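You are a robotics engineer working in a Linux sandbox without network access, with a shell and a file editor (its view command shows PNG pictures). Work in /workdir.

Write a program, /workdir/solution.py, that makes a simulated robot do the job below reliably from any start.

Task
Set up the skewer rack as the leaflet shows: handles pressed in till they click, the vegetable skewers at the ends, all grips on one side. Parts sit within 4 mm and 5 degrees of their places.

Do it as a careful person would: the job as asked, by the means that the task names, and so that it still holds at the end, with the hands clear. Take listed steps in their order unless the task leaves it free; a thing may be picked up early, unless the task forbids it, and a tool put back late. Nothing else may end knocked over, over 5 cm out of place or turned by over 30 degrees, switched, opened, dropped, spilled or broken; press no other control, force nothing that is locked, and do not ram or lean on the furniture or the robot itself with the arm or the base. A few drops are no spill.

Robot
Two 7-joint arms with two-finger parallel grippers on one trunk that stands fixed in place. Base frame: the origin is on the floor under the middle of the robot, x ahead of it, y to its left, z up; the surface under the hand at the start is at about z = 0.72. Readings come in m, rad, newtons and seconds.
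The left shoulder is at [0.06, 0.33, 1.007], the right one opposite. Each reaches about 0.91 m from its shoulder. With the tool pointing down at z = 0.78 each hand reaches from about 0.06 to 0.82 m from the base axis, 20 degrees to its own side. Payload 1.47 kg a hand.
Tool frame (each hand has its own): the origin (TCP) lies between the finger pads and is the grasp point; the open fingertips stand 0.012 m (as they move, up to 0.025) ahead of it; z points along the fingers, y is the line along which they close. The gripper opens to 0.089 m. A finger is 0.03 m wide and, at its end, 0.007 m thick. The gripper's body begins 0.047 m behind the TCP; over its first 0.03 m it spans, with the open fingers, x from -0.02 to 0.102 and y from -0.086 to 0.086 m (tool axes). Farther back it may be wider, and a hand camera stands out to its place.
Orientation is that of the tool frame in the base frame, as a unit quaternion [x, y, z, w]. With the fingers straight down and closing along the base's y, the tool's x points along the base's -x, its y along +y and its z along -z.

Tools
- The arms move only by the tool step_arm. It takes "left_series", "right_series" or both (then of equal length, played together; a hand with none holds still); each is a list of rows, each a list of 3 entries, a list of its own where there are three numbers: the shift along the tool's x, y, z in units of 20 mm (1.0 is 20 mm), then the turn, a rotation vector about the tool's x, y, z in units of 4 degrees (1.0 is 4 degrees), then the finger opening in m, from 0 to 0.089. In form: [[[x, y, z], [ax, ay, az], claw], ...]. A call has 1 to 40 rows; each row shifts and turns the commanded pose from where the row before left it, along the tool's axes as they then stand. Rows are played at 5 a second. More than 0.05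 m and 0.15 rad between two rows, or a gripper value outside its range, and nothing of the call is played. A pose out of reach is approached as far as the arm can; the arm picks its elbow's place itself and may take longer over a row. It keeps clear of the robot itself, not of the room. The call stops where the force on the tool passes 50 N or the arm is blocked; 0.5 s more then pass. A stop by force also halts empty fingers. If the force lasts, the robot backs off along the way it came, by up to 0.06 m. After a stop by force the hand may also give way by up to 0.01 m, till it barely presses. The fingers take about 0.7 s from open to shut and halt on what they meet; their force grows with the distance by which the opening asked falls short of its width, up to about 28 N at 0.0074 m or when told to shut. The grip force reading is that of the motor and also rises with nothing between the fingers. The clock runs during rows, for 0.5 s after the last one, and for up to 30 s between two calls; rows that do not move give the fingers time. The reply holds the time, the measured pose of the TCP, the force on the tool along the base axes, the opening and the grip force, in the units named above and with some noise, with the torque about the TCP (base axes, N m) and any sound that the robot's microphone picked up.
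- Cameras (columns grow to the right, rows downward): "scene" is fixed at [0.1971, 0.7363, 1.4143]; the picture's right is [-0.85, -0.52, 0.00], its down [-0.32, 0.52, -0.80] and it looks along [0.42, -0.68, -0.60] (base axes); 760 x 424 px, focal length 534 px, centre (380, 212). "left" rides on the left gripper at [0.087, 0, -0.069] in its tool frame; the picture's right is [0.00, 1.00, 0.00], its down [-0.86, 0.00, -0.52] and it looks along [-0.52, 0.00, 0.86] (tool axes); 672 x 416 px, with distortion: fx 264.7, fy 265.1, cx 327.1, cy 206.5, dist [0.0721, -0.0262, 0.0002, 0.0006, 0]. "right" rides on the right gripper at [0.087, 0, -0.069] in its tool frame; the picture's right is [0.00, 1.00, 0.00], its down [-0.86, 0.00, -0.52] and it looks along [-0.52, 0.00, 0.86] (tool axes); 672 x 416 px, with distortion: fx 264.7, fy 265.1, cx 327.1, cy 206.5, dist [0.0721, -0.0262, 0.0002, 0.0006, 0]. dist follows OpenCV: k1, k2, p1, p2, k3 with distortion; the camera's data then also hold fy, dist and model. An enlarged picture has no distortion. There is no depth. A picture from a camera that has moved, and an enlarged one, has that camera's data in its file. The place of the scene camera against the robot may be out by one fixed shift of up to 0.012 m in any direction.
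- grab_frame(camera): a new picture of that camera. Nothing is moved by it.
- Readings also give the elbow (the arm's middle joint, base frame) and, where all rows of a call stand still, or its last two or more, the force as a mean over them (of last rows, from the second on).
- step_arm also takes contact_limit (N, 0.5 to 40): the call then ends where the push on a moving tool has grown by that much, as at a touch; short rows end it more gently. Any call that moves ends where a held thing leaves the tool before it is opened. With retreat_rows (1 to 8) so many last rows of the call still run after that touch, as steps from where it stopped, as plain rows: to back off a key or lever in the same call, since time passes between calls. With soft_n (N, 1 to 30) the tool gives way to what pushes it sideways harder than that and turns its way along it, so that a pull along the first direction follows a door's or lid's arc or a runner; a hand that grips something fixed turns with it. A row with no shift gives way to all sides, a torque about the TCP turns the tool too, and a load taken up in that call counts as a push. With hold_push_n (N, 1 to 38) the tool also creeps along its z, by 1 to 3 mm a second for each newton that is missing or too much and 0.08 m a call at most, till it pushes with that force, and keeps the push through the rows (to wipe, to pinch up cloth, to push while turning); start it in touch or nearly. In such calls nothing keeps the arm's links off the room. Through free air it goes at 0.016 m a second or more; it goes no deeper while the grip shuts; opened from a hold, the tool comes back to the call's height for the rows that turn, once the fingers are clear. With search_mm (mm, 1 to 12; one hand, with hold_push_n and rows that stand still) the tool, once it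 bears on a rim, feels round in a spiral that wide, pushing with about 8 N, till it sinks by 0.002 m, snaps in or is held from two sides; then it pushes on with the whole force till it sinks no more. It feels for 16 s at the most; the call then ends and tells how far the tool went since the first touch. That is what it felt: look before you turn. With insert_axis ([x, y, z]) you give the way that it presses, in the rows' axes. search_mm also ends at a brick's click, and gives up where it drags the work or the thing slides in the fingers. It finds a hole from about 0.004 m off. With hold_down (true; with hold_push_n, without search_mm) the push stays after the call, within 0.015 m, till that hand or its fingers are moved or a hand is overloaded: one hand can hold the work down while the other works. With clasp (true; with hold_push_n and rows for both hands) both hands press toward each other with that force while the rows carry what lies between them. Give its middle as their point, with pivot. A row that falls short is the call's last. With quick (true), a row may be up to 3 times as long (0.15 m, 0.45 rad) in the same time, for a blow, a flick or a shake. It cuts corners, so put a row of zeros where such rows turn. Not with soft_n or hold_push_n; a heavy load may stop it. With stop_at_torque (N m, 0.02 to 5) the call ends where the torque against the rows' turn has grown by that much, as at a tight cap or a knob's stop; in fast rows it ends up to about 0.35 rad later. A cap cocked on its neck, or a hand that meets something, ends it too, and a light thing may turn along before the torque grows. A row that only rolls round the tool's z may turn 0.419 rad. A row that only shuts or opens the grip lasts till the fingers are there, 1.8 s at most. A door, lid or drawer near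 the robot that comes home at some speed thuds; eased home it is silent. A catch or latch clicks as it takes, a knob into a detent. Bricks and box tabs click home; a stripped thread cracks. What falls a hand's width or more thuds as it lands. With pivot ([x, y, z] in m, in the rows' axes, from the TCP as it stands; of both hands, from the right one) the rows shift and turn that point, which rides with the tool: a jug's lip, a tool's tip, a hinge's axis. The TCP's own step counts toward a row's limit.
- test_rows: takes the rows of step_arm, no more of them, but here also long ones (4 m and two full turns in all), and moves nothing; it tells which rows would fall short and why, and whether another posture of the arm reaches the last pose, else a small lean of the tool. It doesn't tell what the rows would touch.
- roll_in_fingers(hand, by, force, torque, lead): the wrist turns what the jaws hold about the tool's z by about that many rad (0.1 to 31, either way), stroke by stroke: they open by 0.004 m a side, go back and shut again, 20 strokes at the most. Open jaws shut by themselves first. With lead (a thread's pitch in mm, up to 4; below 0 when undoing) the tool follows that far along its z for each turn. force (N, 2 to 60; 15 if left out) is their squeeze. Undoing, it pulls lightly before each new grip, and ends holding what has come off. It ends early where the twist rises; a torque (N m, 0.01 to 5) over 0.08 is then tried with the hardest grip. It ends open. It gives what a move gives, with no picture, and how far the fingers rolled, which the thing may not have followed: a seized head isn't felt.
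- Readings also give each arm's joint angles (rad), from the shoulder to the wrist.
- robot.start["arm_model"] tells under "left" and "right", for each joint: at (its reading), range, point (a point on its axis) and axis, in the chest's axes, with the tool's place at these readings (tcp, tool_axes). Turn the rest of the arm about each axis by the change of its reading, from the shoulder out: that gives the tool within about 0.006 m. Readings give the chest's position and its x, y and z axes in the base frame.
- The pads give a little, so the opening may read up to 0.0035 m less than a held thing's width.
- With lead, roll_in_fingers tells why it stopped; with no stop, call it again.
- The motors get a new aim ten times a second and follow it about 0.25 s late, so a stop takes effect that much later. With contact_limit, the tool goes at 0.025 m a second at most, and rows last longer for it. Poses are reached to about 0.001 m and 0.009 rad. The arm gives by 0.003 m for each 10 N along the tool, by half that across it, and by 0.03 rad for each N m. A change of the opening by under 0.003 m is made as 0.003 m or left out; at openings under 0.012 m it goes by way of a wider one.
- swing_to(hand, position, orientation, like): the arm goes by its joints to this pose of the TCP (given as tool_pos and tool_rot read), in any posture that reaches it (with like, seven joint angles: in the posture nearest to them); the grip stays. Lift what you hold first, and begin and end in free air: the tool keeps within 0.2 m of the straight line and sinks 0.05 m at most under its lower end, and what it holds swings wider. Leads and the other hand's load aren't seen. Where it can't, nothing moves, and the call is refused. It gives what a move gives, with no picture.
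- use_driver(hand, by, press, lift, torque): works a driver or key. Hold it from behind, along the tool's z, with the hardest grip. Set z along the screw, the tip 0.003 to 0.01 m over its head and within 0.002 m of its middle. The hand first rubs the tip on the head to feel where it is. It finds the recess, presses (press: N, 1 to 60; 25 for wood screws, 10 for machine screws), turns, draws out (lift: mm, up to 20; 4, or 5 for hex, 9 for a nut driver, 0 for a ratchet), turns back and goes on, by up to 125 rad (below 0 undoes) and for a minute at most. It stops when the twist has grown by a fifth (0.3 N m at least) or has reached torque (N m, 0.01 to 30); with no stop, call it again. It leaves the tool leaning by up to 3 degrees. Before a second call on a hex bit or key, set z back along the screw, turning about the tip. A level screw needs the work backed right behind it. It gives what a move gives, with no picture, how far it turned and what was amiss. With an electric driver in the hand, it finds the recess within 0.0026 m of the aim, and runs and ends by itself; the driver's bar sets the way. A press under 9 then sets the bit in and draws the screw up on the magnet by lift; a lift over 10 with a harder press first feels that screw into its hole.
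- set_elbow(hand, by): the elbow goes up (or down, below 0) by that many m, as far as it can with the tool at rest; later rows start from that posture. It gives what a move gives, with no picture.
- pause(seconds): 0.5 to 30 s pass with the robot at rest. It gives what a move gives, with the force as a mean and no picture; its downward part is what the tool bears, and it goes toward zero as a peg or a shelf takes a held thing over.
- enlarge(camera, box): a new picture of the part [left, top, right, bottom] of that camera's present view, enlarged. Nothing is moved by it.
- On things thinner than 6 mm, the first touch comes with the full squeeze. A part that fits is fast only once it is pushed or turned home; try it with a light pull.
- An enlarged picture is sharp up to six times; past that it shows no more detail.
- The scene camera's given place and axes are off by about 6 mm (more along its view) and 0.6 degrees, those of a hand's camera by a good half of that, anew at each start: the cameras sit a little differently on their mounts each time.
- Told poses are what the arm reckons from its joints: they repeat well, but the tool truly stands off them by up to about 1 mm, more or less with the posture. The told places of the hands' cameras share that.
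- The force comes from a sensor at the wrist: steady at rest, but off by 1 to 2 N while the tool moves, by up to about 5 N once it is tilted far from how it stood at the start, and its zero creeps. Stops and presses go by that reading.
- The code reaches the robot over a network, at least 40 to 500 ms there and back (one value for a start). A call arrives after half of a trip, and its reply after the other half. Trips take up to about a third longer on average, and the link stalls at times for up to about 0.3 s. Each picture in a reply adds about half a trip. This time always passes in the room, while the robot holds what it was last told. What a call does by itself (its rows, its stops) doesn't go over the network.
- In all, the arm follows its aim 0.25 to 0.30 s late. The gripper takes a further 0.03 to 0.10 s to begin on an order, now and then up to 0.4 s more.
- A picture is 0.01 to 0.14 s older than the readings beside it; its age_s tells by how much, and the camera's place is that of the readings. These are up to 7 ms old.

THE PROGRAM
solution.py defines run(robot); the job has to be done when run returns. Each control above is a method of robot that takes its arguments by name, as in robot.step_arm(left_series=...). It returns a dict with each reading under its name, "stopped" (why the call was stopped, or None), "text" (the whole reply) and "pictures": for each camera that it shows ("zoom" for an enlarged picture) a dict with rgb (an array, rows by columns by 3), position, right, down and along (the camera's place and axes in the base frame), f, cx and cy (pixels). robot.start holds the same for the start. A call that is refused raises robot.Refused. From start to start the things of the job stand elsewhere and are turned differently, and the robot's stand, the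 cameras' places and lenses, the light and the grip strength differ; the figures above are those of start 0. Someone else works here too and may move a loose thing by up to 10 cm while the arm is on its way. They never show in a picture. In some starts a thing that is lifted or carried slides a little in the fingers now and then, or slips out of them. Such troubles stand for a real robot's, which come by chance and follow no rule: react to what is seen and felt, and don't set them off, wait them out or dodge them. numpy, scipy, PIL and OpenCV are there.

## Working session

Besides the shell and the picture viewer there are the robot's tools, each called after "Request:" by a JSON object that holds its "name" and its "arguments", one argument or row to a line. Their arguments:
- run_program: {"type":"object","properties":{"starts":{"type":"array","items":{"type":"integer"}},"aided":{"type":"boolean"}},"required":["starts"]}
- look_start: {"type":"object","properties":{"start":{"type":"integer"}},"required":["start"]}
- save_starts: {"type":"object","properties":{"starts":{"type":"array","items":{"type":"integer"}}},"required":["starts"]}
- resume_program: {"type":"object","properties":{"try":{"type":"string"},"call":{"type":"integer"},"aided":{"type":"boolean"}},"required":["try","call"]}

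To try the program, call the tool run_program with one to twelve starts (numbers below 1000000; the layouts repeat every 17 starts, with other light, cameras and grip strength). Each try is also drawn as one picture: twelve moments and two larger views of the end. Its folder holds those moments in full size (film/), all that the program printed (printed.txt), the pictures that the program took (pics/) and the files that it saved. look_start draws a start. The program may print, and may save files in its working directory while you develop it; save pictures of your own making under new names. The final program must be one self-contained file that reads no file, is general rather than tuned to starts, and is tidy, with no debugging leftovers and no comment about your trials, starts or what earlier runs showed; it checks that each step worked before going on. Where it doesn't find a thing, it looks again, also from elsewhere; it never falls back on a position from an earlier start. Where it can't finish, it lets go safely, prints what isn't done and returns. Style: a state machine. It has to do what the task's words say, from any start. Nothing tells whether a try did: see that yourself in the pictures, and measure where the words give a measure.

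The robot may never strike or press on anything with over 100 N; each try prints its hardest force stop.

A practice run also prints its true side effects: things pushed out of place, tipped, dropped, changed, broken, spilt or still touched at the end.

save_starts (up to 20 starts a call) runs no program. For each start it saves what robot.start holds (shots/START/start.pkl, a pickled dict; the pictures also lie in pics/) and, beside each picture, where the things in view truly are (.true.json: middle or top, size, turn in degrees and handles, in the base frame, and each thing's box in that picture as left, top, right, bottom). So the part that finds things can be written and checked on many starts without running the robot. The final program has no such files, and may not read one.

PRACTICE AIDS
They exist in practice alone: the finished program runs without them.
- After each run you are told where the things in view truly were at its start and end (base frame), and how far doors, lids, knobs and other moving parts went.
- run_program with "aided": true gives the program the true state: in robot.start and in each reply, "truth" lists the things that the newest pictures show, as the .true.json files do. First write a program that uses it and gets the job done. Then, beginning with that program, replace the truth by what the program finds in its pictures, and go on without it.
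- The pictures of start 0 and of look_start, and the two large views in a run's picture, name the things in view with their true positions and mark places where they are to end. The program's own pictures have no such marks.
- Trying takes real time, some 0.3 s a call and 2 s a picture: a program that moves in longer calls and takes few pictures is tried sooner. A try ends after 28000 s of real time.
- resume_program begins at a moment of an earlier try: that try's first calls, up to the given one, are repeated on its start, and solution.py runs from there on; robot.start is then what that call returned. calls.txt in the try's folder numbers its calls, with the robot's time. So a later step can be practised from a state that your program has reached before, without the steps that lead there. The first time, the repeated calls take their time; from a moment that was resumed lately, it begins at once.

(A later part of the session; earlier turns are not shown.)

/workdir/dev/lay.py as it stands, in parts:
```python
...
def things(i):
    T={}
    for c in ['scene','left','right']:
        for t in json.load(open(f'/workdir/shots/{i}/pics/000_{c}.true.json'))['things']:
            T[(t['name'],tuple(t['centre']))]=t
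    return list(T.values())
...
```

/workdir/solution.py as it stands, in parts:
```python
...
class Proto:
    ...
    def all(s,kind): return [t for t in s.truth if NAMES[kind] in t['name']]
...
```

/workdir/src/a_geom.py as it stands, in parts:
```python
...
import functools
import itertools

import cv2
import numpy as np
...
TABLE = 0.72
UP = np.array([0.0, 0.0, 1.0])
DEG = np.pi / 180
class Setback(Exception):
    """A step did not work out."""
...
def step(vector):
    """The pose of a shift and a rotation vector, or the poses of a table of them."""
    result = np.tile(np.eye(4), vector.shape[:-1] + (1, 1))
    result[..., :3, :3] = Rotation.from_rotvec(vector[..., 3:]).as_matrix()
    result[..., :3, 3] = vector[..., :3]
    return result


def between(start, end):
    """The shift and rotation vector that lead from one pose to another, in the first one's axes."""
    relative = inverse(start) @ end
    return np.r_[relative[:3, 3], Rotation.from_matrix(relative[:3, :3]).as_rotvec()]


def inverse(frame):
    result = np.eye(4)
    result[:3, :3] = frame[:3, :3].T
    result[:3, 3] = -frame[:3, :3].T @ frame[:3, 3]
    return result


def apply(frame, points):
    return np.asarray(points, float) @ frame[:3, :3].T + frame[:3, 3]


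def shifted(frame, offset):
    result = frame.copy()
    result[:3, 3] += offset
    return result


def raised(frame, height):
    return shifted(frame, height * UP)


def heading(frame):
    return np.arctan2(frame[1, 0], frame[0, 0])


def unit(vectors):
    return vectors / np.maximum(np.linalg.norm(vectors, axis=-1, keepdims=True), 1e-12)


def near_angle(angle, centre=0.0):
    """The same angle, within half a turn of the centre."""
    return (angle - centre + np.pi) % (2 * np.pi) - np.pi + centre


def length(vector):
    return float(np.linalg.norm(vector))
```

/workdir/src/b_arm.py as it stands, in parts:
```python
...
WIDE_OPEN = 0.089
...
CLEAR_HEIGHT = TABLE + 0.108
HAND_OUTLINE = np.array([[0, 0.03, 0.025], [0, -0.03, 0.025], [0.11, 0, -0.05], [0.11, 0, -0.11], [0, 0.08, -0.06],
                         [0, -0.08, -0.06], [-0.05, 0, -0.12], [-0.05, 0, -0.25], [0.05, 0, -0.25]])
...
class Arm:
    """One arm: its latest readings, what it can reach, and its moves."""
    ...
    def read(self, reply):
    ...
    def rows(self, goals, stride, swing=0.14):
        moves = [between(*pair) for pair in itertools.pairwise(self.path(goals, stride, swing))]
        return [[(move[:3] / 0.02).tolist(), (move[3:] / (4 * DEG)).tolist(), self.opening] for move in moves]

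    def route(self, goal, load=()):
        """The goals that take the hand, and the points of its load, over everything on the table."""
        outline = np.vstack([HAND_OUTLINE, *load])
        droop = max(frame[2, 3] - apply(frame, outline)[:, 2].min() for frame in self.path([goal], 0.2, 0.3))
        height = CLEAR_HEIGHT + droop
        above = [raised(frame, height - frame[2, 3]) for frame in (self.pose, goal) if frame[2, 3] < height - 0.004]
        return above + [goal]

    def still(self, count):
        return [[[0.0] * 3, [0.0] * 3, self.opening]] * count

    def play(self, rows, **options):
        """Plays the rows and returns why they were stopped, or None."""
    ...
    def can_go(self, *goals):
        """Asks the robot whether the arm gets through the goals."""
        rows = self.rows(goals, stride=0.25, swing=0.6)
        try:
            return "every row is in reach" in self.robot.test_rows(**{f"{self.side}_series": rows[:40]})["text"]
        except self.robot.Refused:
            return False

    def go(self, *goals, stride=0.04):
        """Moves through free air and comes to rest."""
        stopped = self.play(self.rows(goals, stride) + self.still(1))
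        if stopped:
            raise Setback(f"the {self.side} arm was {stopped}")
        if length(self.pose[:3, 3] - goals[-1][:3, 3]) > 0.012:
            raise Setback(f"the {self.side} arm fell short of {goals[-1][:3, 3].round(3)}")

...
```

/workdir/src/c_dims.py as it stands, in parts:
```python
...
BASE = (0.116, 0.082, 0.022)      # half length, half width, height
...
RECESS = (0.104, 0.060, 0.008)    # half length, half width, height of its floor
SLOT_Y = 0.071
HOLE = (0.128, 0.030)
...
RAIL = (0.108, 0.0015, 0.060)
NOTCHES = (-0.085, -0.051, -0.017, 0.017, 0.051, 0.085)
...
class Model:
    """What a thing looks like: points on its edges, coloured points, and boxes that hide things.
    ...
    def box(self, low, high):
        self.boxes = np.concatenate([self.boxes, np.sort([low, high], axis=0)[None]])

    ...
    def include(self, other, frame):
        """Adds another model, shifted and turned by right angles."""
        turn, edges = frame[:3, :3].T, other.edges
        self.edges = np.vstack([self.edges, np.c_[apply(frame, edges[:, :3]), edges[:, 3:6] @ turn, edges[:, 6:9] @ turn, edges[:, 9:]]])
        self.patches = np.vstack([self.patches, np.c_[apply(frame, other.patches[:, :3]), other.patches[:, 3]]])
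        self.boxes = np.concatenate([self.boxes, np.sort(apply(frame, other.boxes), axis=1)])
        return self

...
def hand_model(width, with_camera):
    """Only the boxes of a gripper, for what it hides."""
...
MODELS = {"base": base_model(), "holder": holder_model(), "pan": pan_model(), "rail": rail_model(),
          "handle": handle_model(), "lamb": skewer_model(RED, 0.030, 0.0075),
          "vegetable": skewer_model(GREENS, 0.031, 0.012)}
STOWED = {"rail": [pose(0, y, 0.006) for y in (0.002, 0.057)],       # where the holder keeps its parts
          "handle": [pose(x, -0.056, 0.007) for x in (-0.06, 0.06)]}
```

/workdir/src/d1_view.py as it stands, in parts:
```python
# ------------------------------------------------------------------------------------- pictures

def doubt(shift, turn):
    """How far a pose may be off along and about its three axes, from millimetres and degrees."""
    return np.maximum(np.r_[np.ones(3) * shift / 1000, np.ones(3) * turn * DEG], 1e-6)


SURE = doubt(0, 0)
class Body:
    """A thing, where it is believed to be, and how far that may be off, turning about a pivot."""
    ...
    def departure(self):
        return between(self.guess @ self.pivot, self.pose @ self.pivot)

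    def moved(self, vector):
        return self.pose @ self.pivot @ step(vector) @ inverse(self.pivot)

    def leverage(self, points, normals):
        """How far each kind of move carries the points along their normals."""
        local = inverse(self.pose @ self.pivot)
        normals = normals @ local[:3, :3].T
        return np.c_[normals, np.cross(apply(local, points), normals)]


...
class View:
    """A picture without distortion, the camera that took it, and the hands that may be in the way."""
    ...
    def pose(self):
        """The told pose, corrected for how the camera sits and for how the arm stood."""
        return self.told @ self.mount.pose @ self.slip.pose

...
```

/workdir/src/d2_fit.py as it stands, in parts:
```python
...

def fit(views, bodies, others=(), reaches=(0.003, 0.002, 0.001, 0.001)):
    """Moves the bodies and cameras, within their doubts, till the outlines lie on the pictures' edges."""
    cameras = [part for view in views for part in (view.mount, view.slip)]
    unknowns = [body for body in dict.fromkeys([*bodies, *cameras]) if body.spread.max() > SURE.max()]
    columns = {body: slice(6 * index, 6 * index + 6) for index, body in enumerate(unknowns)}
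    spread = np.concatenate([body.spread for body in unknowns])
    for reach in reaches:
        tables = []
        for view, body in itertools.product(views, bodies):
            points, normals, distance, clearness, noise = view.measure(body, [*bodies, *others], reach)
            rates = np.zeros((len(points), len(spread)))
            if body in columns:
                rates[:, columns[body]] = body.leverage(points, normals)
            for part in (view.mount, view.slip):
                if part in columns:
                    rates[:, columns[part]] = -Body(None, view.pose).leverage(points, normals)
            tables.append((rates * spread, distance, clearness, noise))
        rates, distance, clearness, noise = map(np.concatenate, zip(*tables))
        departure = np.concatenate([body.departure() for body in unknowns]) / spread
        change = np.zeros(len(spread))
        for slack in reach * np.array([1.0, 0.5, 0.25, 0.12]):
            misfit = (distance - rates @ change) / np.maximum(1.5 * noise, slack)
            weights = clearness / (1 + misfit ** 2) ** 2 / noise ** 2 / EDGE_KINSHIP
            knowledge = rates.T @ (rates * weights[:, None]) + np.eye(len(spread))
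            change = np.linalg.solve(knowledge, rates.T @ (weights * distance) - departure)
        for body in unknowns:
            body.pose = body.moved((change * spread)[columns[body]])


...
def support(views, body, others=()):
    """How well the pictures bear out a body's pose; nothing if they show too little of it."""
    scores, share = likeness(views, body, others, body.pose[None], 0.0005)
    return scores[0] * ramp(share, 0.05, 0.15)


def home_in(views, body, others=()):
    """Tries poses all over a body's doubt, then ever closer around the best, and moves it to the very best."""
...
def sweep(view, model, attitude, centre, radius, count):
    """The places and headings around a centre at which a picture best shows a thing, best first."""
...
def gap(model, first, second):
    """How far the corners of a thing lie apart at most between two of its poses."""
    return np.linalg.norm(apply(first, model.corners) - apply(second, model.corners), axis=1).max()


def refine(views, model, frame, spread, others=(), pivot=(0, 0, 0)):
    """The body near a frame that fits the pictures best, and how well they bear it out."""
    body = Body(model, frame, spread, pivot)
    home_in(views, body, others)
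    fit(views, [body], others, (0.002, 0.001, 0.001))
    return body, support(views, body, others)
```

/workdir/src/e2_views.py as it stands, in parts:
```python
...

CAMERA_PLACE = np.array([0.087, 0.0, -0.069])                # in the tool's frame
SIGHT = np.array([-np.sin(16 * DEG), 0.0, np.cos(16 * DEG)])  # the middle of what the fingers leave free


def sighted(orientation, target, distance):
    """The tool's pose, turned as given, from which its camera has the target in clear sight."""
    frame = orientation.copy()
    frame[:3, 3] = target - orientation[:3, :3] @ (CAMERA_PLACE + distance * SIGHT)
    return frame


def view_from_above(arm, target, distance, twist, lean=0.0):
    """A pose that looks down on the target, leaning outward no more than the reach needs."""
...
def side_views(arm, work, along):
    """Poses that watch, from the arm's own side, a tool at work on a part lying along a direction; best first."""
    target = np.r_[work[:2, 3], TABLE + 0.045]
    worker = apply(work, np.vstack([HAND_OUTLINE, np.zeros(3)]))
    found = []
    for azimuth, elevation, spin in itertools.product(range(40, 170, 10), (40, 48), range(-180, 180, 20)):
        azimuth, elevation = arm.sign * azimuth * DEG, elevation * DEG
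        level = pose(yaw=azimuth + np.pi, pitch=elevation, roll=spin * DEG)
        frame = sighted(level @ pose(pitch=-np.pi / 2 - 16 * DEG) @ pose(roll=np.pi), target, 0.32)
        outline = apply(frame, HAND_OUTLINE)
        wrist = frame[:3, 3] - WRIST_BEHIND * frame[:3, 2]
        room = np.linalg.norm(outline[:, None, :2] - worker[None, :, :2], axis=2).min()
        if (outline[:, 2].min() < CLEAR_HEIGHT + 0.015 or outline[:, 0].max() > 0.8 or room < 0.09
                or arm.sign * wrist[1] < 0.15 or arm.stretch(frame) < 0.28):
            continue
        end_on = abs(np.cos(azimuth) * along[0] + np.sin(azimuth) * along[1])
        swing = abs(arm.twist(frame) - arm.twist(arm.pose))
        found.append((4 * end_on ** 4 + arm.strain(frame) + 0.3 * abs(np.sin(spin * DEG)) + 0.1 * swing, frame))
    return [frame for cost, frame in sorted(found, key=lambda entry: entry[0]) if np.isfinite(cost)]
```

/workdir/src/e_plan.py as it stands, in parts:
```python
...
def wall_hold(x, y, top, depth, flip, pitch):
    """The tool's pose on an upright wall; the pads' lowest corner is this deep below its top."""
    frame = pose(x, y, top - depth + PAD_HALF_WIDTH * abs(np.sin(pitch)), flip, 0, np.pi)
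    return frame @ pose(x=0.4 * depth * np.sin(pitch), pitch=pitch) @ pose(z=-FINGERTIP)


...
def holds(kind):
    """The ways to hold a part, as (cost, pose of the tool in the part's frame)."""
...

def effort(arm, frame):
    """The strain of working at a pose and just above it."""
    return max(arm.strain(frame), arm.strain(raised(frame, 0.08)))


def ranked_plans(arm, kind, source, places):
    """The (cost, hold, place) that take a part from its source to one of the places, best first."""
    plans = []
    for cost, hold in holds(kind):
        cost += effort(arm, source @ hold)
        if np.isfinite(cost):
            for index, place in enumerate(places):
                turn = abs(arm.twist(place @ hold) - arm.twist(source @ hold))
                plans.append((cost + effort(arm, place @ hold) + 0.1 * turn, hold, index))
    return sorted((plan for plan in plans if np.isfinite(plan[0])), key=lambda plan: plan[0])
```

```bash
cd /workdir && python - <<'E'
s=open('src/a_geom.py').read()
s=s.replace("import itertools\n","import itertools\nfrom dataclasses import dataclass\n")
s=s.replace('''def unit(vectors):''','''def footprint(frame):
    """The level pose on the table right under a pose."""
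    return pose(frame[0, 3], frame[1, 3], TABLE, heading(frame))


def unit(vectors):''')
open('src/a_geom.py','w').write(s)

s=open('src/b_arm.py').read()
old=s[s.index("    def go(self"):]
new='''    def go(self, *goals, stride=0.04, slack=0.012):
        """Moves through free air and comes to rest."""
        for remaining in (goals, goals[-1:]):
            stopped = self.play(self.rows(remaining, stride) + self.still(1))
            if stopped:
                raise Setback(f"the {self.side} arm stopped: {stopped}")
            if length(self.pose[:3, 3] - goals[-1][:3, 3]) < slack:
                return
        raise Setback(f"the {self.side} arm fell short of {goals[-1][:3, 3].round(3)}")

    def travel(self, goal, load=(), **options):
        self.go(*self.route(goal, load), **options)

    def settle(self, goal, points):
        """Trims the pose till the points, which ride with the tool, are right above where they should be."""
        for _ in range(3):
            if np.linalg.norm((apply(self.pose, points) - apply(goal, points))[:, :2], axis=1).max() < 0.0007:
                return
            self.go(self.pose @ step(0.7 * between(self.pose, goal)))

    def feel(self, goal, limit=3.0, stride=0.005):
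        """Moves slowly and tells whether something was touched on the way."""
        return self.play(self.rows([goal], stride), contact_limit=limit) is not None

    def nudge(self, offset, stride=0.004):
        """Shifts the arm's aim, whatever is in the way, and waits for a steady reading of the force."""
        stopped = self.play(self.rows([shifted(self.pose, offset)], stride) + self.still(2))
        if stopped:
            raise Setback(f"the {self.side} arm stopped: {stopped}")

    def grip(self, opening):
        self.opening = opening
        self.play(self.still(1))
'''
open('src/b_arm.py','w').write(s.replace(old,new))

s=open('src/d2_fit.py').read()
s=s.replace("def fit(views, bodies, others=(), reaches=(0.003, 0.002, 0.001, 0.001)):","def fit(views, bodies, others=(), reaches=(0.002, 0.001, 0.001), cameras=()):")
s=s.replace('''    cameras = [part for view in views for part in (view.mount, view.slip)]
    unknowns = [body for body in dict.fromkeys([*bodies, *cameras]) if body.spread.max() > SURE.max()]
''','''    unknowns = [*bodies, *cameras]
''')
s=s.replace('''            if body in columns:
                rates[:, columns[body]] = body.leverage(points, normals)
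''','''            rates[:, columns[body]] = body.leverage(points, normals)
''')
s=s.replace("    fit(views, [body], others, (0.002, 0.001, 0.001))","    fit(views, [body], others)")
open('src/d2_fit.py','w').write(s)

s=open('src/e_plan.py').read()
s=s[:s.index("def ranked_plans")]+'''def crowding(hand, frame, obstacles):
    """A cost for how many points of the obstacles, and of the table, lie within the hand at a pose."""
    points = apply(inverse(frame), obstacles)[:, None]
    inside = ((points > hand.boxes[:, 0] - 0.001) & (points < hand.boxes[:, 1] + 0.001)).all(axis=2).any(axis=1)
    lowest = min(apply(frame, list(itertools.product(*box.T)))[:, 2].min() for box in hand.boxes)
    return np.sqrt(inside.sum()) + 1000 * max(0.0, TABLE - lowest)


def best_plan(arm, kind, opening, source, places, around_source, around_places):
    """The hold that best takes a part from its source to one of the places, and that place's index."""
    hand, plans = hand_model(opening, with_camera=True), []
    for cost, hold in holds(kind):
        grasp = source @ hold
        cost += effort(arm, grasp)
        if np.isfinite(cost) and grasp[2, 2] < -0.5:
            cost += crowding(hand, grasp, around_source)
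            for index, place in enumerate(places):
                strain = effort(arm, place @ hold) + 0.1 * abs(arm.twist(place @ hold) - arm.twist(grasp))
                if np.isfinite(strain):
                    plans.append((cost + strain + crowding(hand, place @ hold, around_places), hold, index))
    return min(plans, key=lambda plan: plan[0])[1:] if plans else None


'''
open('src/e_plan.py','w').write(s)

s=open('src/e2_views.py').read()
old=s[s.index("CAMERA_PLACE ="):s.index("def sighted")]
new='''CAMERA_PLACE = np.array([0.087, 0.0, -0.069])    # in the tool's frame
SIGHT_ANGLE = 22 * DEG                           # from the tool's z to the middle of what the fingers leave free
SIGHT = np.array([-np.sin(SIGHT_ANGLE), 0.0, np.cos(SIGHT_ANGLE)])


'''
s=s.replace(old,new).replace("-np.pi / 2 - 16 * DEG","-np.pi / 2 - SIGHT_ANGLE")
open('src/e2_views.py','w').write(s)
E
cat > src/f_bench.py <<'E'
# ------------------------------------------------------------------------- what is on the table

SKEWERS = ("lamb", "vegetable")
AREAS = {"middle": (0.60, 0.03), "left": (0.68, 0.33), "right": (0.62, -0.29)}
FIRST_LOOK = {"base": "middle", "holder": "left", "pan": "left", "rail": "left", "handle": "left",
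              "lamb": "right", "vegetable": "right"}
LYING = {"base": pose(), "holder": pose(), "pan": pose(), "rail": pose(z=RAIL[1], roll=np.pi / 2),
         "handle": pose(z=0.006, roll=88 * DEG), "lamb": pose(z=0.017), "vegetable": pose(z=0.017)}
CLEAR, FAIR = 0.62, 0.45                     # support for a thing that is surely, or probably, there
MOUNT_DOUBT = doubt((3, 3, 8), 0.4)
POSTURE_DOUBT = doubt(0.4, 0.08)             # of a camera, between two postures of its arm
ROUGH = doubt((5, 5, 10), (0.6, 0.6, 3))     # of a thing seen by a camera whose mount is not known yet
RESTING = doubt((4, 4, 1.5), (0.5, 0.7, 2))
TRACKED = doubt((1.5, 1.5, 0.4), (0.1, 0.1, 0.5))
IN_SLOT = doubt((1.5, 1.2, 0.7), (2, 0.4, 0.7))


@dataclass(eq=False)
class Part:
    kind: str
    pose: np.ndarray
    slot: np.ndarray = None    # its pose in the holder, as long as it stands there
    seat: np.ndarray = None    # its pose on the base, once it is there

    @property
    def model(self):
        return MODELS[self.kind]


class Bench:
    """What is known of the things on the table, and the ways of looking for them."""

    def __init__(self, robot):
        self.robot = robot
        self.left, self.right = self.arms = Arm(robot, "left"), Arm(robot, "right")
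        self.mounts = {arm: Body(None, np.eye(4), MOUNT_DOUBT) for arm in self.arms}
        self.base = self.holder = None
        self.parts = [Part(kind, None, slot) for kind, slots in STOWED.items() for slot in slots]

    def other(self, arm):
        return self.right if arm is self.left else self.left

    def rack(self, without=None):
        """The bodies of the parts that sit on the base."""
        return [Body(part.model, self.base @ part.seat) for part in self.parts if part.seat is not None and part is not without]

    def stocked_holder(self, without=None):
        model = Model(period=2 * np.pi).include(MODELS["holder"], pose())
        for part in self.parts:
            if part.slot is not None and part is not without:
                model.include(part.model, part.slot)
        return model

    def move_holder(self, frame):
        self.holder = footprint(frame)
        for part in self.parts:
            if part.slot is not None:
                part.pose = self.holder @ part.slot

    def fixtures(self, without=None):
        """The base and the holder, with what is on them."""
        return [Body(MODELS["base"], self.base), Body(self.stocked_holder(without), self.holder), *self.rack(without)]

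    def obstacles(self, without=None):
        """Points on all known things."""
        loose = [part for part in self.parts if part.slot is None and part.seat is None and part is not without]
        return np.vstack([apply(body.pose, body.model.edges[:, :3]) for body in self.fixtures(without) + loose])

    def look(self, arm, points=None):
        """A picture from a hand's camera, enlarged as far as it still shows the points."""
        lens = self.robot.start["pictures"][arm.side]
        size = np.array(lens["rgb"].shape[1::-1])
        low, high = np.zeros(2), size
        if points is not None:
            local = (apply(inverse(arm.pose), points) - CAMERA_PLACE) @ CAMERA_AXES
            pixels = lens["f"] * local[:, :2] / np.maximum(local[:, 2:], 0.03) + (lens["cx"], lens["cy"])
            low, high = np.clip([pixels.min(axis=0) - 22, pixels.max(axis=0) + 22], 0, size)
        half = size / 2 * np.clip(np.max((high - low) / size), 0.25, 1)
        middle = np.clip((low + high) / 2, half, size - half)
        reply = self.robot.enlarge(camera=arm.side, box=np.round([*middle - half, *middle + half]).astype(int).tolist())
        for each in self.arms:
            each.read(reply)
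        hands = [Body(hand_model(each.width, with_camera=each is not arm), each.pose) for each in self.arms]
        return View(reply["pictures"]["zoom"], self.mounts[arm], hands)

    def park(self, arm):
        arm.opening = WIDE_OPEN
        arm.travel(view_from_above(arm, np.array([0.52, arm.sign * 0.38, TABLE]), 0.36, -arm.sign * 90 * DEG), slack=0.05)

    def make_way(self, arm, goal):
        """Parks the other arm if it is near the place where this one is going."""
        other = self.other(arm)
        spans = apply(goal, HAND_OUTLINE)[:, None] - apply(other.pose, HAND_OUTLINE)
        if np.linalg.norm(spans[..., :2], axis=2).min() < 0.12 or arm.sign * (other.pose[1, 3] - goal[1, 3]) > 0:
            self.park(other)

    def look_down(self, arm, target, distance, twist, lean=0.0, points=None):
        goal = view_from_above(arm, target, distance, twist, lean)
        self.make_way(arm, goal)
        arm.opening = WIDE_OPEN
        arm.travel(goal, slack=0.06)
        return self.look(arm, points)

    def search(self, kind, count=1, around=None, spread=RESTING):
        """Looks down on one part of the table after another; gives the poses at which the kind is seen."""
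        first = AREAS[FIRST_LOOK[kind]] if around is None else tuple(around[:2])
        areas = sorted(set(AREAS.values()) - {first}, key=lambda area: length(np.subtract(area, first)))
        model = self.stocked_holder() if kind == "holder" else MODELS[kind]
        others = [] if kind in ("base", "holder") else self.fixtures()
        for area, twist in [(first, -90), (first, 0), (first, 90)] + [(area, twist) for area in areas for twist in (-90, 0)]:
            arm, target = self.left if area[1] > -0.05 else self.right, np.r_[area, TABLE]
            view, found = self.look_down(arm, target, 0.42, arm.sign * twist * DEG), []
            frames = sweep(view, model, LYING[kind], target, 0.27, count + 3)
            for body, score in sorted((refine([view], model, frame, spread, others) for frame in frames), key=lambda entry: -entry[1]):
                if score > CLEAR - 0.07 and is_kind(view, body, kind) and all(apart(body, other) for other in found):
                    found.append(body)
            if found:
                return [body.pose for body in found[:count]]
        raise Setback(f"no {kind} is to be seen")

    def track(self, view, kind, frame, spread=RESTING, others=()):
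        """Where a view shows a thing: where it was, or else somewhere around; None if it is not seen."""
        model = self.stocked_holder() if kind == "holder" else MODELS[kind]
        best, score = refine([view], model, frame, spread, others)
        if score < CLEAR or kind == "pan":
            for found in sweep(view, model, inverse(footprint(frame)) @ frame, apply(frame, model.corners.mean(axis=0)), 0.13, 3):
                if model.period == np.pi and found[:3, 0] @ frame[:3, 0] < 0:
                    found = found @ pose(yaw=np.pi)
                body, rival = refine([view], model, found, np.maximum(spread, RESTING), others)
                if rival > score + 0.01 and is_kind(view, body, kind):
                    best, score = body, rival
        return best.pose if score > FAIR and is_kind(view, best, kind) else None

    def track_base(self, view, others=()):
        found = self.track(view, "base", self.base, TRACKED, [*self.rack(), *others])
        if found is None:
            raise Setback("the base is not where it was")
        self.base = footprint(found)

    def track_part(self, view, part):
        """Brings a part's pose up to date from a close view."""
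        if part.slot is not None:
            found = self.track(view, "holder", self.holder)
            if found is None:
                self.holder = None
                raise Setback("the holder is not where it was")
            self.move_holder(found)
            body, score = refine([view], part.model, part.pose, IN_SLOT, self.fixtures(part))
            found = body.pose if score > FAIR - 0.1 else None
        else:
            found = self.track(view, part.kind, part.pose, RESTING, self.fixtures(part))
        if found is None:
            self.parts.remove(part)
            raise Setback(f"the {part.kind} is not where it was")
        part.pose = found
        self.parts = [other for other in self.parts if other is part or other.kind != part.kind
                      or other.seat is not None or apart(part, other)]


def apart(first, second):
    """Whether two sightings are of different things."""
    return length(np.subtract(*(apply(thing.pose, thing.model.corners.mean(axis=0)) for thing in (first, second)))) > 0.02


def is_kind(view, body, kind):
    """Whether a body looks more like its own kind of skewer than like the other."""
    return kind not in SKEWERS or kind == max(SKEWERS, key=lambda name: support([view], Body(MODELS[name], body.pose)))


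E
cat > src/g_job.py <<'E'
# -------------------------------------------------------------------------------------- the job

@dataclass(frozen=True)
class Handling:
    name: str
    opening: float       # of the fingers on their way to the part
    release: float       # of the fingers as they let it go
    thickness: float     # what they read while they hold it
    pinch: float         # how far ahead of the TCP they hold it
    mouth: float         # its height over the seat as it meets the rim
    entered: float       # its height over the seat once it is surely past the rim
    slide: np.ndarray    # how far it may lie off in the fingers
    play: np.ndarray     # how far it may sit off its seat


HANDLING = {
    "pan": Handling("drip pan", 0.024, 0.016, 0.003, 0.014, 0.016, 0.011,
                    doubt((3, 0.5, 3), (5, 3, 0.7)), doubt(3.7, (3.5, 2.5, 4))),
    "rail": Handling("rail", 0.024, 0.020, 0.003, 0.010, 0.014, 0.008,
                     doubt((3, 0.3, 3), (0.7, 3, 0.3)), doubt(3.7, (7, 2.5, 2))),
    "handle": Handling("handle", 0.038, 0.036, 0.0155, 0.006, 0.013, 0.007,
                       doubt((2.5, 0.3, 2), (4, 3, 0.7)), doubt(3.7, 5)),
    **{kind: Handling(f"{kind} skewer", 0.028, 0.026, 0.0107, 0.016, 0.011, 0.008,
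                      doubt((3, 0.3, 2), (2, 3, 0.7)), doubt((3, 3.7, 5), (20, 3.5, 3))) for kind in SKEWERS}}
HOVER = 0.011            # above the rim, while the cameras measure
EASY_REACH = 0.752       # from the left shoulder to the far handle, seen from above
LONGEST_PULL = 0.044     # on the base
SIDEWAYS_GIVE = 0.00022  # how far to yield for each newton
PATIENCE = 8             # setbacks for one part


class Job:
    """The state machine. Each state is a method that returns the next one.

    calibrate, make_room, then for each part: choose, approach, grasp, carry, align, insert,
    press, let_go, check; then inspect and finish. A setback leads to recover, too many to give_up.
    """

    def __init__(self, robot):
        self.bench, self.refusal = Bench(robot), robot.Refused
        self.calibrated = self.has_room = False
        self.todo = []                  # the kinds and seats that are still to be filled, in their order
        self.grip_side = None           # the side of the base on which the skewers' grips lie
        self.part = self.worker = self.watcher = self.hold = self.seat = None
        self.held = None                # the pose of the part in the tool's frame, while it is held
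        self.tare = np.zeros(3)
        self.last_seen = None           # where a part got lost
        self.setbacks = self.approaches = self.insertions = self.inspections = 0

    def run(self):
        state = self.choose
        while state is not None:
            try:
                state = state()
            except (Setback, self.refusal) as trouble:
                print(f"{state.__name__}: {trouble}")
                self.setbacks += 1
                state = self.recover if self.setbacks <= PATIENCE else self.give_up

    @property
    def handling(self):
        return HANDLING[self.part.kind]

    def aim(self, height=0.0):
        """The tool's pose that has the held part so high over its seat."""
        return raised(self.bench.base @ self.seat @ inverse(self.held), height)

    def is_holding(self):
        return self.held is not None and abs(self.worker.width - self.handling.thickness) < max(0.0018, 0.25 * self.handling.thickness)

    def keep_hold(self):
        if not self.is_holding():
            raise Setback(f"the {self.handling.name} has left the fingers")

    def choose(self):
        """Picks the next thing to do, and looks for the things that it needs."""
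        bench = self.bench
        if not self.calibrated:
            return self.calibrate
        if bench.holder is None:
            bench.move_holder(bench.search("holder")[0])
        if not self.has_room:
            return self.make_room
        if not self.todo:
            return self.inspect
        kind = self.todo[0][0]
        spare = [part for part in bench.parts if part.kind == kind and part.seat is None]
        if not spare:
            count = sum(wanted == kind for wanted, _ in self.todo) if kind in SKEWERS else 1
            spare = [Part(kind, frame) for frame in bench.search(kind, count, self.last_seen)]
            bench.parts += spare
        self.part = self.part if self.part in spare else min(spare, key=lambda part: length(part.pose[:2, 3] - bench.base[:2, 3]))
        self.last_seen, self.approaches = None, 0
        return self.approach

    def calibrate(self):
        """Finds the base and views it from six sides, which tells how the cameras sit on the hands."""
        bench, views = self.bench, []
        bench.base = footprint(bench.search("base", spread=ROUGH)[0])
        base = Body(MODELS["base"], bench.base, doubt((20, 20, 0.3), (0.05, 0.05, 10)))
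        for arm, (twist, lean) in itertools.product(bench.arms, ((-115, 0), (0, 25), (115, 0))):
            view = bench.look_down(arm, raised(base.pose, BASE[2])[:3, 3], 0.27, arm.sign * twist * DEG, lean * DEG, base.corners())
            seen = bench.track(view, "base", base.pose, 1.5 * ROUGH)
            if seen is None or gap(base.model, seen, base.pose) > 0.04:
                raise Setback("the base is not where it was")
            view.slip.spread, view.slip.pose = POSTURE_DOUBT, inverse(view.pose) @ base.pose @ inverse(seen) @ view.pose
            views.append(view)
        fit(views, [base], reaches=(0.003, 0.003, 0.002, 0.001, 0.001), cameras=[*bench.mounts.values(), *(view.slip for view in views)])
        if any(support([view], base) < FAIR or length(view.slip.departure() / POSTURE_DOUBT) > 8 for view in views):
            for mount in bench.mounts.values():
                mount.pose = mount.guess
            raise Setback("the views of the base do not agree")
        bench.base, self.calibrated = footprint(base.pose), True
        return self.choose

    def make_room(self):
        """Draws the base a little closer if its far end is beyond easy reach, and lays out the steps."""
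        bench, arm = self.bench, self.bench.left
        ends = apply(bench.base, [(-HOLE[0], 0, 0), (HOLE[0], 0, 0)])
        excess = np.linalg.norm((ends - arm.shoulder)[:, :2], axis=1).max() - EASY_REACH
        if excess > 0:
            self.worker, way = arm, unit((arm.shoulder * (1, 0.45, 1) - bench.base[:3, 3]) * (1, 1, 0))
            hold = min(base_holds(), key=lambda hold: effort(arm, bench.base @ hold)
                       + 3 * abs(np.cross(unit(bench.base[:3, :3] @ hold[:3, 3] * (1, 1, 0)), way)[2]))
            bench.make_way(arm, bench.base @ hold)
            arm.opening = 0.055
            arm.travel(raised(bench.base @ hold, 0.06))
            bench.track_base(bench.look(arm))
            arm.go(raised(bench.base @ hold, 0.06), raised(bench.base @ hold, 0.02))
            if arm.feel(bench.base @ hold, 4) and arm.pose[2, 3] > (bench.base @ hold)[2, 3] + 0.004:
                raise Setback("the fingers met something above the base")
            arm.grip(0)
            start = arm.pose
            arm.nudge(way * min(excess + 0.025, LONGEST_PULL), stride=0.006)
            bench.base = footprint(shifted(bench.base, arm.pose[:3, 3] - start[:3, 3]))
            arm.grip(0.055)
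            arm.go(raised(arm.pose, 0.12))
            bench.track_base(bench.look(arm))
        self.has_room, self.todo = True, leaflet_steps(bench.base, *bench.arms)
        return self.choose

    def plan(self):
        """Settles which arm takes the part, how it holds it and which way round it is seated."""
        bench, part, seats = self.bench, self.part, self.todo[0][1]
        beside_seat = np.vstack([np.zeros((0, 3))] + [apply(body.pose, body.model.edges[:, :3]) for body in bench.rack()])
        for arm in sorted(bench.arms, key=lambda arm: length(part.pose[:3, 3] - arm.shoulder)):
            plan = best_plan(arm, part.kind, self.handling.opening, part.pose, [bench.base @ seat for seat in seats],
                             bench.obstacles(without=part), beside_seat)
            if plan:
                self.worker, self.watcher, self.hold, self.seat = arm, bench.other(arm), plan[0], seats[plan[1]]
                return
        raise Setback(f"no arm can take the {self.handling.name} to its seat")

    def post_watcher(self):
        place = self.bench.base @ self.seat
        self.watcher.opening = WIDE_OPEN
        for post in side_views(self.watcher, place @ self.hold, place[:3, 0])[:12]:
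            if self.watcher.can_go(*self.watcher.route(post)):
                return self.watcher.travel(post, slack=0.04)
        raise Setback(f"the {self.watcher.side} arm finds no place to watch from")

    def approach(self):
        """Comes down over the part and looks at it from two heights; begins anew if it has been moved."""
        bench, part, views = self.bench, self.part, []
        self.approaches += 1
        if self.approaches > 4:
            raise Setback(f"the views of the {self.handling.name} do not agree")
        self.plan()
        planned = part.pose
        bench.make_way(self.worker, planned @ self.hold)
        self.worker.opening = self.handling.opening
        self.worker.travel(raised(planned @ self.hold, 0.11))
        for height in (0.11, 0.04):
            if views:
                self.worker.go(raised(part.pose @ self.hold, height))
            views.append(bench.look(self.worker, None if height > 0.1 else apply(part.pose, part.model.corners)))
            before = part.pose
            bench.track_part(views[-1], part)
            if gap(part.model, before, part.pose) > (0.02 if height > 0.1 else 0.008):
                return self.approach
        body = Body(part.model, part.pose, RESTING if part.slot is None else IN_SLOT)
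        level = footprint(part.pose) @ LYING[part.kind]
        if gap(part.model, level, part.pose) < 0.004:
            body = Body(part.model, level, doubt((4, 4, 0.4), (0.2, 0.2, 2)))
        fit(views, [body], bench.fixtures(part))
        part.pose = body.pose
        return self.grasp

    def grasp(self):
        worker, part = self.worker, self.part
        goal = part.pose @ self.hold
        worker.go(raised(goal, 0.032))
        if worker.feel(goal, 4):
            if worker.pose[2, 3] > goal[2, 3] + 0.004:
                raise Setback(f"the fingers met something above the {self.handling.name}")
            worker.nudge(0.0015 * UP)
        worker.grip(0)
        self.held = shifted(inverse(self.hold), -between(goal, worker.pose)[:3] * (1, 0, 1))
        if not self.is_holding():
            self.held = None
            raise Setback(f"the fingers missed the {self.handling.name}")
        part.slot, self.insertions = None, 0
        self.post_watcher()
        return self.carry

    def carry(self):
        """Lifts the part, takes it over the rack and makes sure that the base is still there."""
        worker, part = self.worker, self.part
        worker.go(raised(worker.pose, 0.03), stride=0.015)
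        worker.go(*worker.route(self.aim(), [apply(self.held, part.model.corners)])[:-1], stride=0.03)
        self.keep_hold()
        base = Body(MODELS["base"], self.bench.base)
        self.bench.track_base(self.bench.look(self.watcher, base.corners()), [Body(part.model, worker.pose @ self.held)])
        if gap(base.model, base.pose, self.bench.base) > 0.015:
            self.post_watcher()
            return self.carry
        worker.go(self.aim(self.handling.mouth + HOVER + 0.02), stride=0.03)
        if worker.feel(self.aim(self.handling.mouth + HOVER), 3):
            worker.go(raised(worker.pose, HOVER))
        return self.align

    def measure(self, part, seat):
        """Fits the base and a part near its seat to new pictures from both hands; gives the part's support."""
        bench, others = self.bench, self.bench.rack(without=self.part)
        corners = np.vstack([part.corners(), apply(bench.base @ seat, part.model.corners)])
        margin = np.vstack([corners + offset for offset in 0.025 * np.vstack([np.eye(3), -np.eye(3)])])
        views = [bench.look(self.watcher, margin), bench.look(self.worker, margin)]
        views[0].slip.spread, views[1].slip.spread = 2.5 * POSTURE_DOUBT, 0.7 * POSTURE_DOUBT
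        base, slips = Body(MODELS["base"], footprint(bench.base), TRACKED), [view.slip for view in views]
        fit(views, [base], [part, *others], (0.004, 0.002, 0.001), slips)
        home_in(views, part, [base, *others])
        fit(views, [base, part], others, (0.0015, 0.001, 0.001), slips)
        bench.base = base.pose
        return support(views, part, [base, *others])

    def align(self):
        """Measures how the part lies in the fingers and brings it right over its seat."""
        worker, handling, model = self.worker, self.handling, self.part.model
        for _ in range(4):
            worker.grip(0)
            self.keep_hold()
            part = Body(model, worker.pose @ self.held, handling.slide, apply(inverse(self.held), handling.pinch * Z))
            if self.measure(part, self.seat) < FAIR - 0.15:
                raise Setback(f"the {handling.name} does not show in the fingers")
            self.held = inverse(worker.pose) @ part.pose
            goal = self.aim(handling.mouth + HOVER)
            if gap(model, part.pose, goal @ self.held) < 0.005:
                return self.insert
            worker.go(goal)
        raise Setback(f"the {handling.name} does not come to rest over its seat")

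    def height(self):
        return self.worker.pose[2, 3] - self.aim()[2, 3]

    def push(self):
        return self.worker.force - self.tare

    def sink(self, depth):
        """Goes down a little, yielding to what pushes sideways; gives the move."""
        offset = np.r_[np.clip(self.push()[:2] * SIDEWAYS_GIVE, -0.002, 0.002), -depth]
        self.worker.nudge(offset)
        return offset

    def insert(self):
        """Lowers the part into its seat by feel; if it lands on the rim, lifts it for another look."""
        worker, handling = self.worker, self.handling
        side_step = 0.0012 * np.array([(0, 0, 0), (0, 0, 0), (0, 1, 0), (0, -1, 0), (1, 0, 0), (-1, 0, 0)])[self.insertions % 6]
        offset = (self.bench.base @ self.seat)[:3, :3] @ side_step
        start = shifted(self.aim(handling.mouth + 0.004), offset)
        worker.go(start)
        worker.settle(start, apply(self.held, self.part.model.corners[::2]))
        self.tare, worker.clicked = worker.force, False
        worker.feel(shifted(self.aim(-0.003), offset), 2.5)
        for _ in range(7):
            if self.height() < (handling.entered if self.part.kind == "pan" else 0.003) or self.push()[2] > 6:
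                break
            self.sink(0.003)
        self.keep_hold()
        if self.height() < handling.entered:
            return self.press if self.part.kind == "handle" else self.let_go
        self.insertions += 1
        if self.insertions % 6 == 0:
            raise Setback(f"the {handling.name} does not enter its seat")
        worker.go(raised(worker.pose, 0.008), self.aim(handling.mouth + HOVER), stride=0.008)
        return self.align

    def press(self):
        """Presses the handle down till it clicks."""
        for _ in range(3):
            moves = []
            while not self.worker.clicked and self.push()[2] < 41 and len(moves) < 18:
                moves.append(self.sink(0.0035 if self.push()[2] < 35 else 0.002))
            if moves:
                self.worker.nudge(-0.85 * np.sum(moves, axis=0), stride=0.008)
            if self.worker.clicked:
                return self.let_go
        raise Setback("the handle does not click")

    def let_go(self):
        self.worker.grip(self.handling.release)
        self.held, self.part.seat = None, self.seat
        self.withdraw()
        return self.check

    def withdraw(self):
        worker = self.worker
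        worker.go(shifted(worker.pose, -0.035 * worker.pose[:3, 2]), raised(worker.pose, 0.11))

    def check(self):
        """Looks whether the part sits in its seat; if not, it is taken up again."""
        part, bench = self.part, self.bench
        for _ in range(2):
            body = Body(part.model, bench.base @ part.seat, 0.8 * self.handling.play)
            score = self.measure(body, part.seat)
            if score > FAIR - 0.15 and np.all(abs(between(bench.base @ part.seat, body.pose)) < self.handling.play):
                self.todo.pop(0)
                self.setbacks = 0
                return self.choose
            self.worker.go(raised(self.worker.pose, 0.04), slack=0.04)
        part.seat, part.pose = None, body.pose
        raise Setback(f"the {self.handling.name} does not sit in its seat")

    def inspect(self):
        return self.finish

    def recover(self):
        """Goes on with the part in the fingers, or else clears the hand and starts that step afresh."""
        if self.is_holding():
            self.post_watcher()
            return self.carry
        if self.held is not None:
            self.held, self.last_seen = None, self.worker.pose[:3, 3]
            self.bench.parts.remove(self.part)
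        if self.worker is not None and self.worker.pose[2, 3] < CLEAR_HEIGHT + 0.06:
            self.worker.grip(min(self.worker.width + 0.02, 0.055))
            self.withdraw()
        return self.check if self.part is not None and self.part.seat is not None and self.todo and self.part.seat is self.seat and any(self.seat is seat for seat in self.todo[0][1]) else self.choose

    def give_up(self):
        """Puts a part that is still held back where it came from."""
        try:
            if self.is_holding():
                worker, goal = self.worker, self.part.pose @ inverse(self.held)
                worker.travel(raised(goal, 0.03), [apply(self.held, self.part.model.corners)], stride=0.03)
                worker.feel(raised(goal, -0.01), 5)
                worker.grip(self.handling.release)
                self.withdraw()
        except (Setback, self.refusal) as trouble:
            print(f"give_up: {trouble}")
        return self.finish

    def finish(self):
        for arm in self.bench.arms:
            try:
                self.bench.park(arm)
            except (Setback, self.refusal) as trouble:
                print(f"finish: {trouble}")
        missing = [HANDLING[kind].name for kind, _ in self.todo] if self.has_room else ["all parts"]
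        print("Not in place: " + ", ".join(missing) if missing else "The skewer rack is set up.")
        return None


def run(robot):
    Job(robot).run()
E
python - <<'E'
s=open('/workdir/src/e_plan.py').read()
s=s.replace("def effort(arm, frame):",'''def base_holds():
    """The ways to take the base by one of its walls."""
    sides = [wall_hold(0, y, BASE[2], 0.011, flip, pitch * DEG)
             for y, flip, pitch in itertools.product((-SLOT_Y, SLOT_Y), (0, np.pi), (0, 10))]
    ends = [pose(x, yaw=np.pi / 2) @ wall_hold(0, 0, BASE[2], 0.011, flip, 0)
            for x, flip in itertools.product((-0.122, 0.122), (0, np.pi))]
    return sides + ends


def leaflet_steps(base, left, right):
    """The parts in the leaflet's order, each with the poses on the base that it may have.

    Of two like parts the far one comes first, and the skewers' grips face the right arm.
    """
    def far_first(points, arm):
        return sorted(points, key=lambda point: -length(apply(base, point) - arm.shoulder))

    floor, flips = RECESS[2], (0, np.pi)
    steps = [("pan", [pose(0, 0, floor, flip) for flip in flips])]
    for point in far_first([(0, -SLOT_Y, floor), (0, SLOT_Y, floor)], left):
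        steps.append(("rail", [pose(*point, flip) for flip in flips]))
    for point in far_first([(-HOLE[0], 0, 0.009), (HOLE[0], 0, 0.009)], left):
        steps.append(("handle", [pose(*point, flip - np.pi / 2) for flip in flips]))
    side = far_first([-Y, Y], right)[1][1]
    for kind, notches in (("lamb", NOTCHES[1:-1]), ("vegetable", (NOTCHES[0], NOTCHES[-1]))):
        for point in far_first([(x, side * 0.103, 0.058) for x in notches], right):
            steps.append((kind, [pose(*point, -side * np.pi / 2)]))
    return steps


def effort(arm, frame):''')
open('/workdir/src/e_plan.py','w').write(s)
s=open('/workdir/src/e2_views.py').read()
s=s.replace("SIGHT_ANGLE = 22","CAMERA_AXES = np.array([[0, 1, 0], [-0.856, 0, -0.517], [-0.517, 0, 0.856]]).T\nSIGHT_ANGLE = 22")
open('/workdir/src/e2_views.py','w').write(s)
E
cat > dev/wrap.py <<'E'


# ---- development wrapper
import pickle, time, traceback, sys, contextlib, os
cv2.setNumThreads(1)
np.set_printoptions(precision=1, suppress=True, linewidth=220)
_NAMES={'base':'rack base','pan':'drip pan','rail':'notched rail','handle':'rack handle','lamb':'lamb skewer','vegetable':'vegetable skewer','holder':'rail holder'}
_C={'base':[0,0,.011],'pan':[0,0,.013],'rail':[0,0,.03],'handle':[0,0,.038],'lamb':[.091,0,0],'vegetable':[.091,0,0],'holder':[0,0,.01]}
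class _Tap:
    def __init__(s,r): s._r=r; s.start=r.start; s.Refused=r.Refused; s.calls=[]; s.t=0; s.truth=[]; s.rep=None
    def __getattr__(s,n):
        def f(**k):
            rep=getattr(s._r,n)(**k); s.rep=rep; s.t=rep.get('t',s.t); s.calls.append((n,k,{a:b for a,b in rep.items() if a not in('pictures','truth')}))
            if rep.get('heard'): print('      heard',rep['heard'],'t',s.t)
            return rep
        return f
def _off(tap,kind,P,truth=None):
    c=[(length(apply(P,_C[kind])-t['centre']),i,t) for i,t in enumerate(tap.truth if truth is None else truth) if _NAMES[kind] in t['name']]
    if not c: return 'no truth'
    t=min(c)[2]; y=t['yaw']*DEG+(np.pi/2 if kind in('handle','lamb','vegetable') else 0)
    return 'err %s yaw %.1f tilt %.1f/%s'%((apply(P,_C[kind])-t['centre'])@P[:3,:3]*1e3,np.degrees(near_angle(2*(heading(P)-y))/2),np.degrees(np.arccos(min(1,P[2,2]))),t['tilt'])
def run(robot):
    g=globals(); tap=_Tap(robot); log=[]; scores=[]
    look0=Bench.look; refine0=refine; measure0=Job.measure; track0=Bench.track; search0=Bench.search
    def look(self,arm,points=None):
        v=look0(self,arm,points); rep=tap.rep; tap.truth=rep.get('truth',[]); P=job.part
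        log.append(dict(tag=job.now,side=arm.side,cam={k:x for k,x in rep['pictures']['zoom'].items() if k!='rgb'},tools={a.side:(a.pose.copy(),a.width) for a in self.arms},truth=tap.truth,base=self.base,holder=self.holder,
            mounts={a.side:m.pose for a,m in self.mounts.items()},parts=[(p.kind,p.pose,p.slot,p.seat) for p in self.parts],kind=P and P.kind,part=P and P.pose,held=job.held,seat=job.seat,worker=job.worker and job.worker.side,t=tap.t,call=len(tap.calls)))
        return v
    def refine1(*a,**k): r=refine0(*a,**k); scores.append(round(float(r[1]),2)); return r
    def track(self,view,kind,*a,**k):
        scores.clear(); P=track0(self,view,kind,*a,**k); print('    #%d track'%(len(log)-1),kind,scores,'NONE' if P is None else _off(tap,kind,P)); return P
    def search(self,kind,*a,**k):
        scores.clear(); r=search0(self,kind,*a,**k); print('    #%d search'%(len(log)-1),kind,scores,[_off(tap,kind,P) for P in r]); return r
    def measure(self,part,seat):
        s=measure0(self,part,seat); tr=log[-1]['truth']+log[-2]['truth']
        print('    #%d measure %.2f moved'%(len(log)-2,s),part.departure()*np.r_[[1e3]*3,[1/DEG]*3],_off(tap,self.part.kind,part.pose,tr),'| base',_off(tap,'base',self.bench.base,tr)[:30]); return s
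    Bench.look=look; g['refine']=refine1; Job.measure=measure; Bench.track=track; Bench.search=search
    for name in 'choose calibrate make_room approach grasp carry align insert press let_go check inspect recover give_up finish'.split()+[n for n in g.get('_MORE',[])]:
        def wrap(f,name=name):
            def state(self):
                self.now=name
                if name not in('choose','align','let_go','check','carry'): print('%s%s t=%.0f call %d'%('' if name in('approach','calibrate','make_room','finish','recover','give_up','inspect') else '  ',name,tap.t,len(tap.calls)),self.part.kind if name=='approach' else '')
                r=f(self); w=self.worker
                if name=='approach' and r.__name__=='grasp': print('    ',w.side,'hold pitch/roll',np.degrees(np.arcsin(self.hold[:2,2])),_off(tap,self.part.kind,self.part.pose))
                if name=='grasp': print('     width',w.width)
                if name in('insert','press'): print('     height %.1f'%(self.height()*1e3),'push',self.push(),'->',r.__name__)
                if name=='calibrate': print('    mounts',[m.departure()*np.r_[[1e3]*3,[1/DEG]*3] for m in self.bench.mounts.values()],_off(tap,'base',self.bench.base))
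                return r
            state.__name__=name; return state
        setattr(Job,name,wrap(getattr(Job,name)))
    with open('out.txt','w',buffering=1) as fh, contextlib.redirect_stdout(fh):
        job=Job(tap); job.now='start'
        try: job.run()
        except Exception: traceback.print_exc(file=sys.stdout); print('CRASH',tap.calls[-1][2].get('text','')[:300])
        print('cpu %.0f'%time.process_time())
    pickle.dump(log,open('log.pkl','wb')); pickle.dump(tap.calls,open('calls.pkl','wb'))
E
cat > build.sh <<'E'
#!/bin/sh
cd /workdir
cat src/a_geom.py src/b_arm.py src/c_dims.py src/d1_view.py src/d2_fit.py src/e_plan.py src/e2_views.py src/f_bench.py src/g_job.py > /tmp/all.py
python - "$1" <<'P'
import re,sys
s=open('/tmp/all.py').read()
s=re.sub(r'\n+(# -{20})',r'\n\n\n\1',s)
if sys.argv[1]=='dev': s+=open('dev/wrap.py').read()
open('solution.py','w').write(s); compile(s,'solution.py','exec'); print(s.count('\n'),'lines')
P
E
chmod +x build.sh; ./build.sh dev; python -c "import solution"; python -m pyflakes solution.py 2>&1 | head
```

```text
1487 lines
python3.13: No module named pyflakes
```

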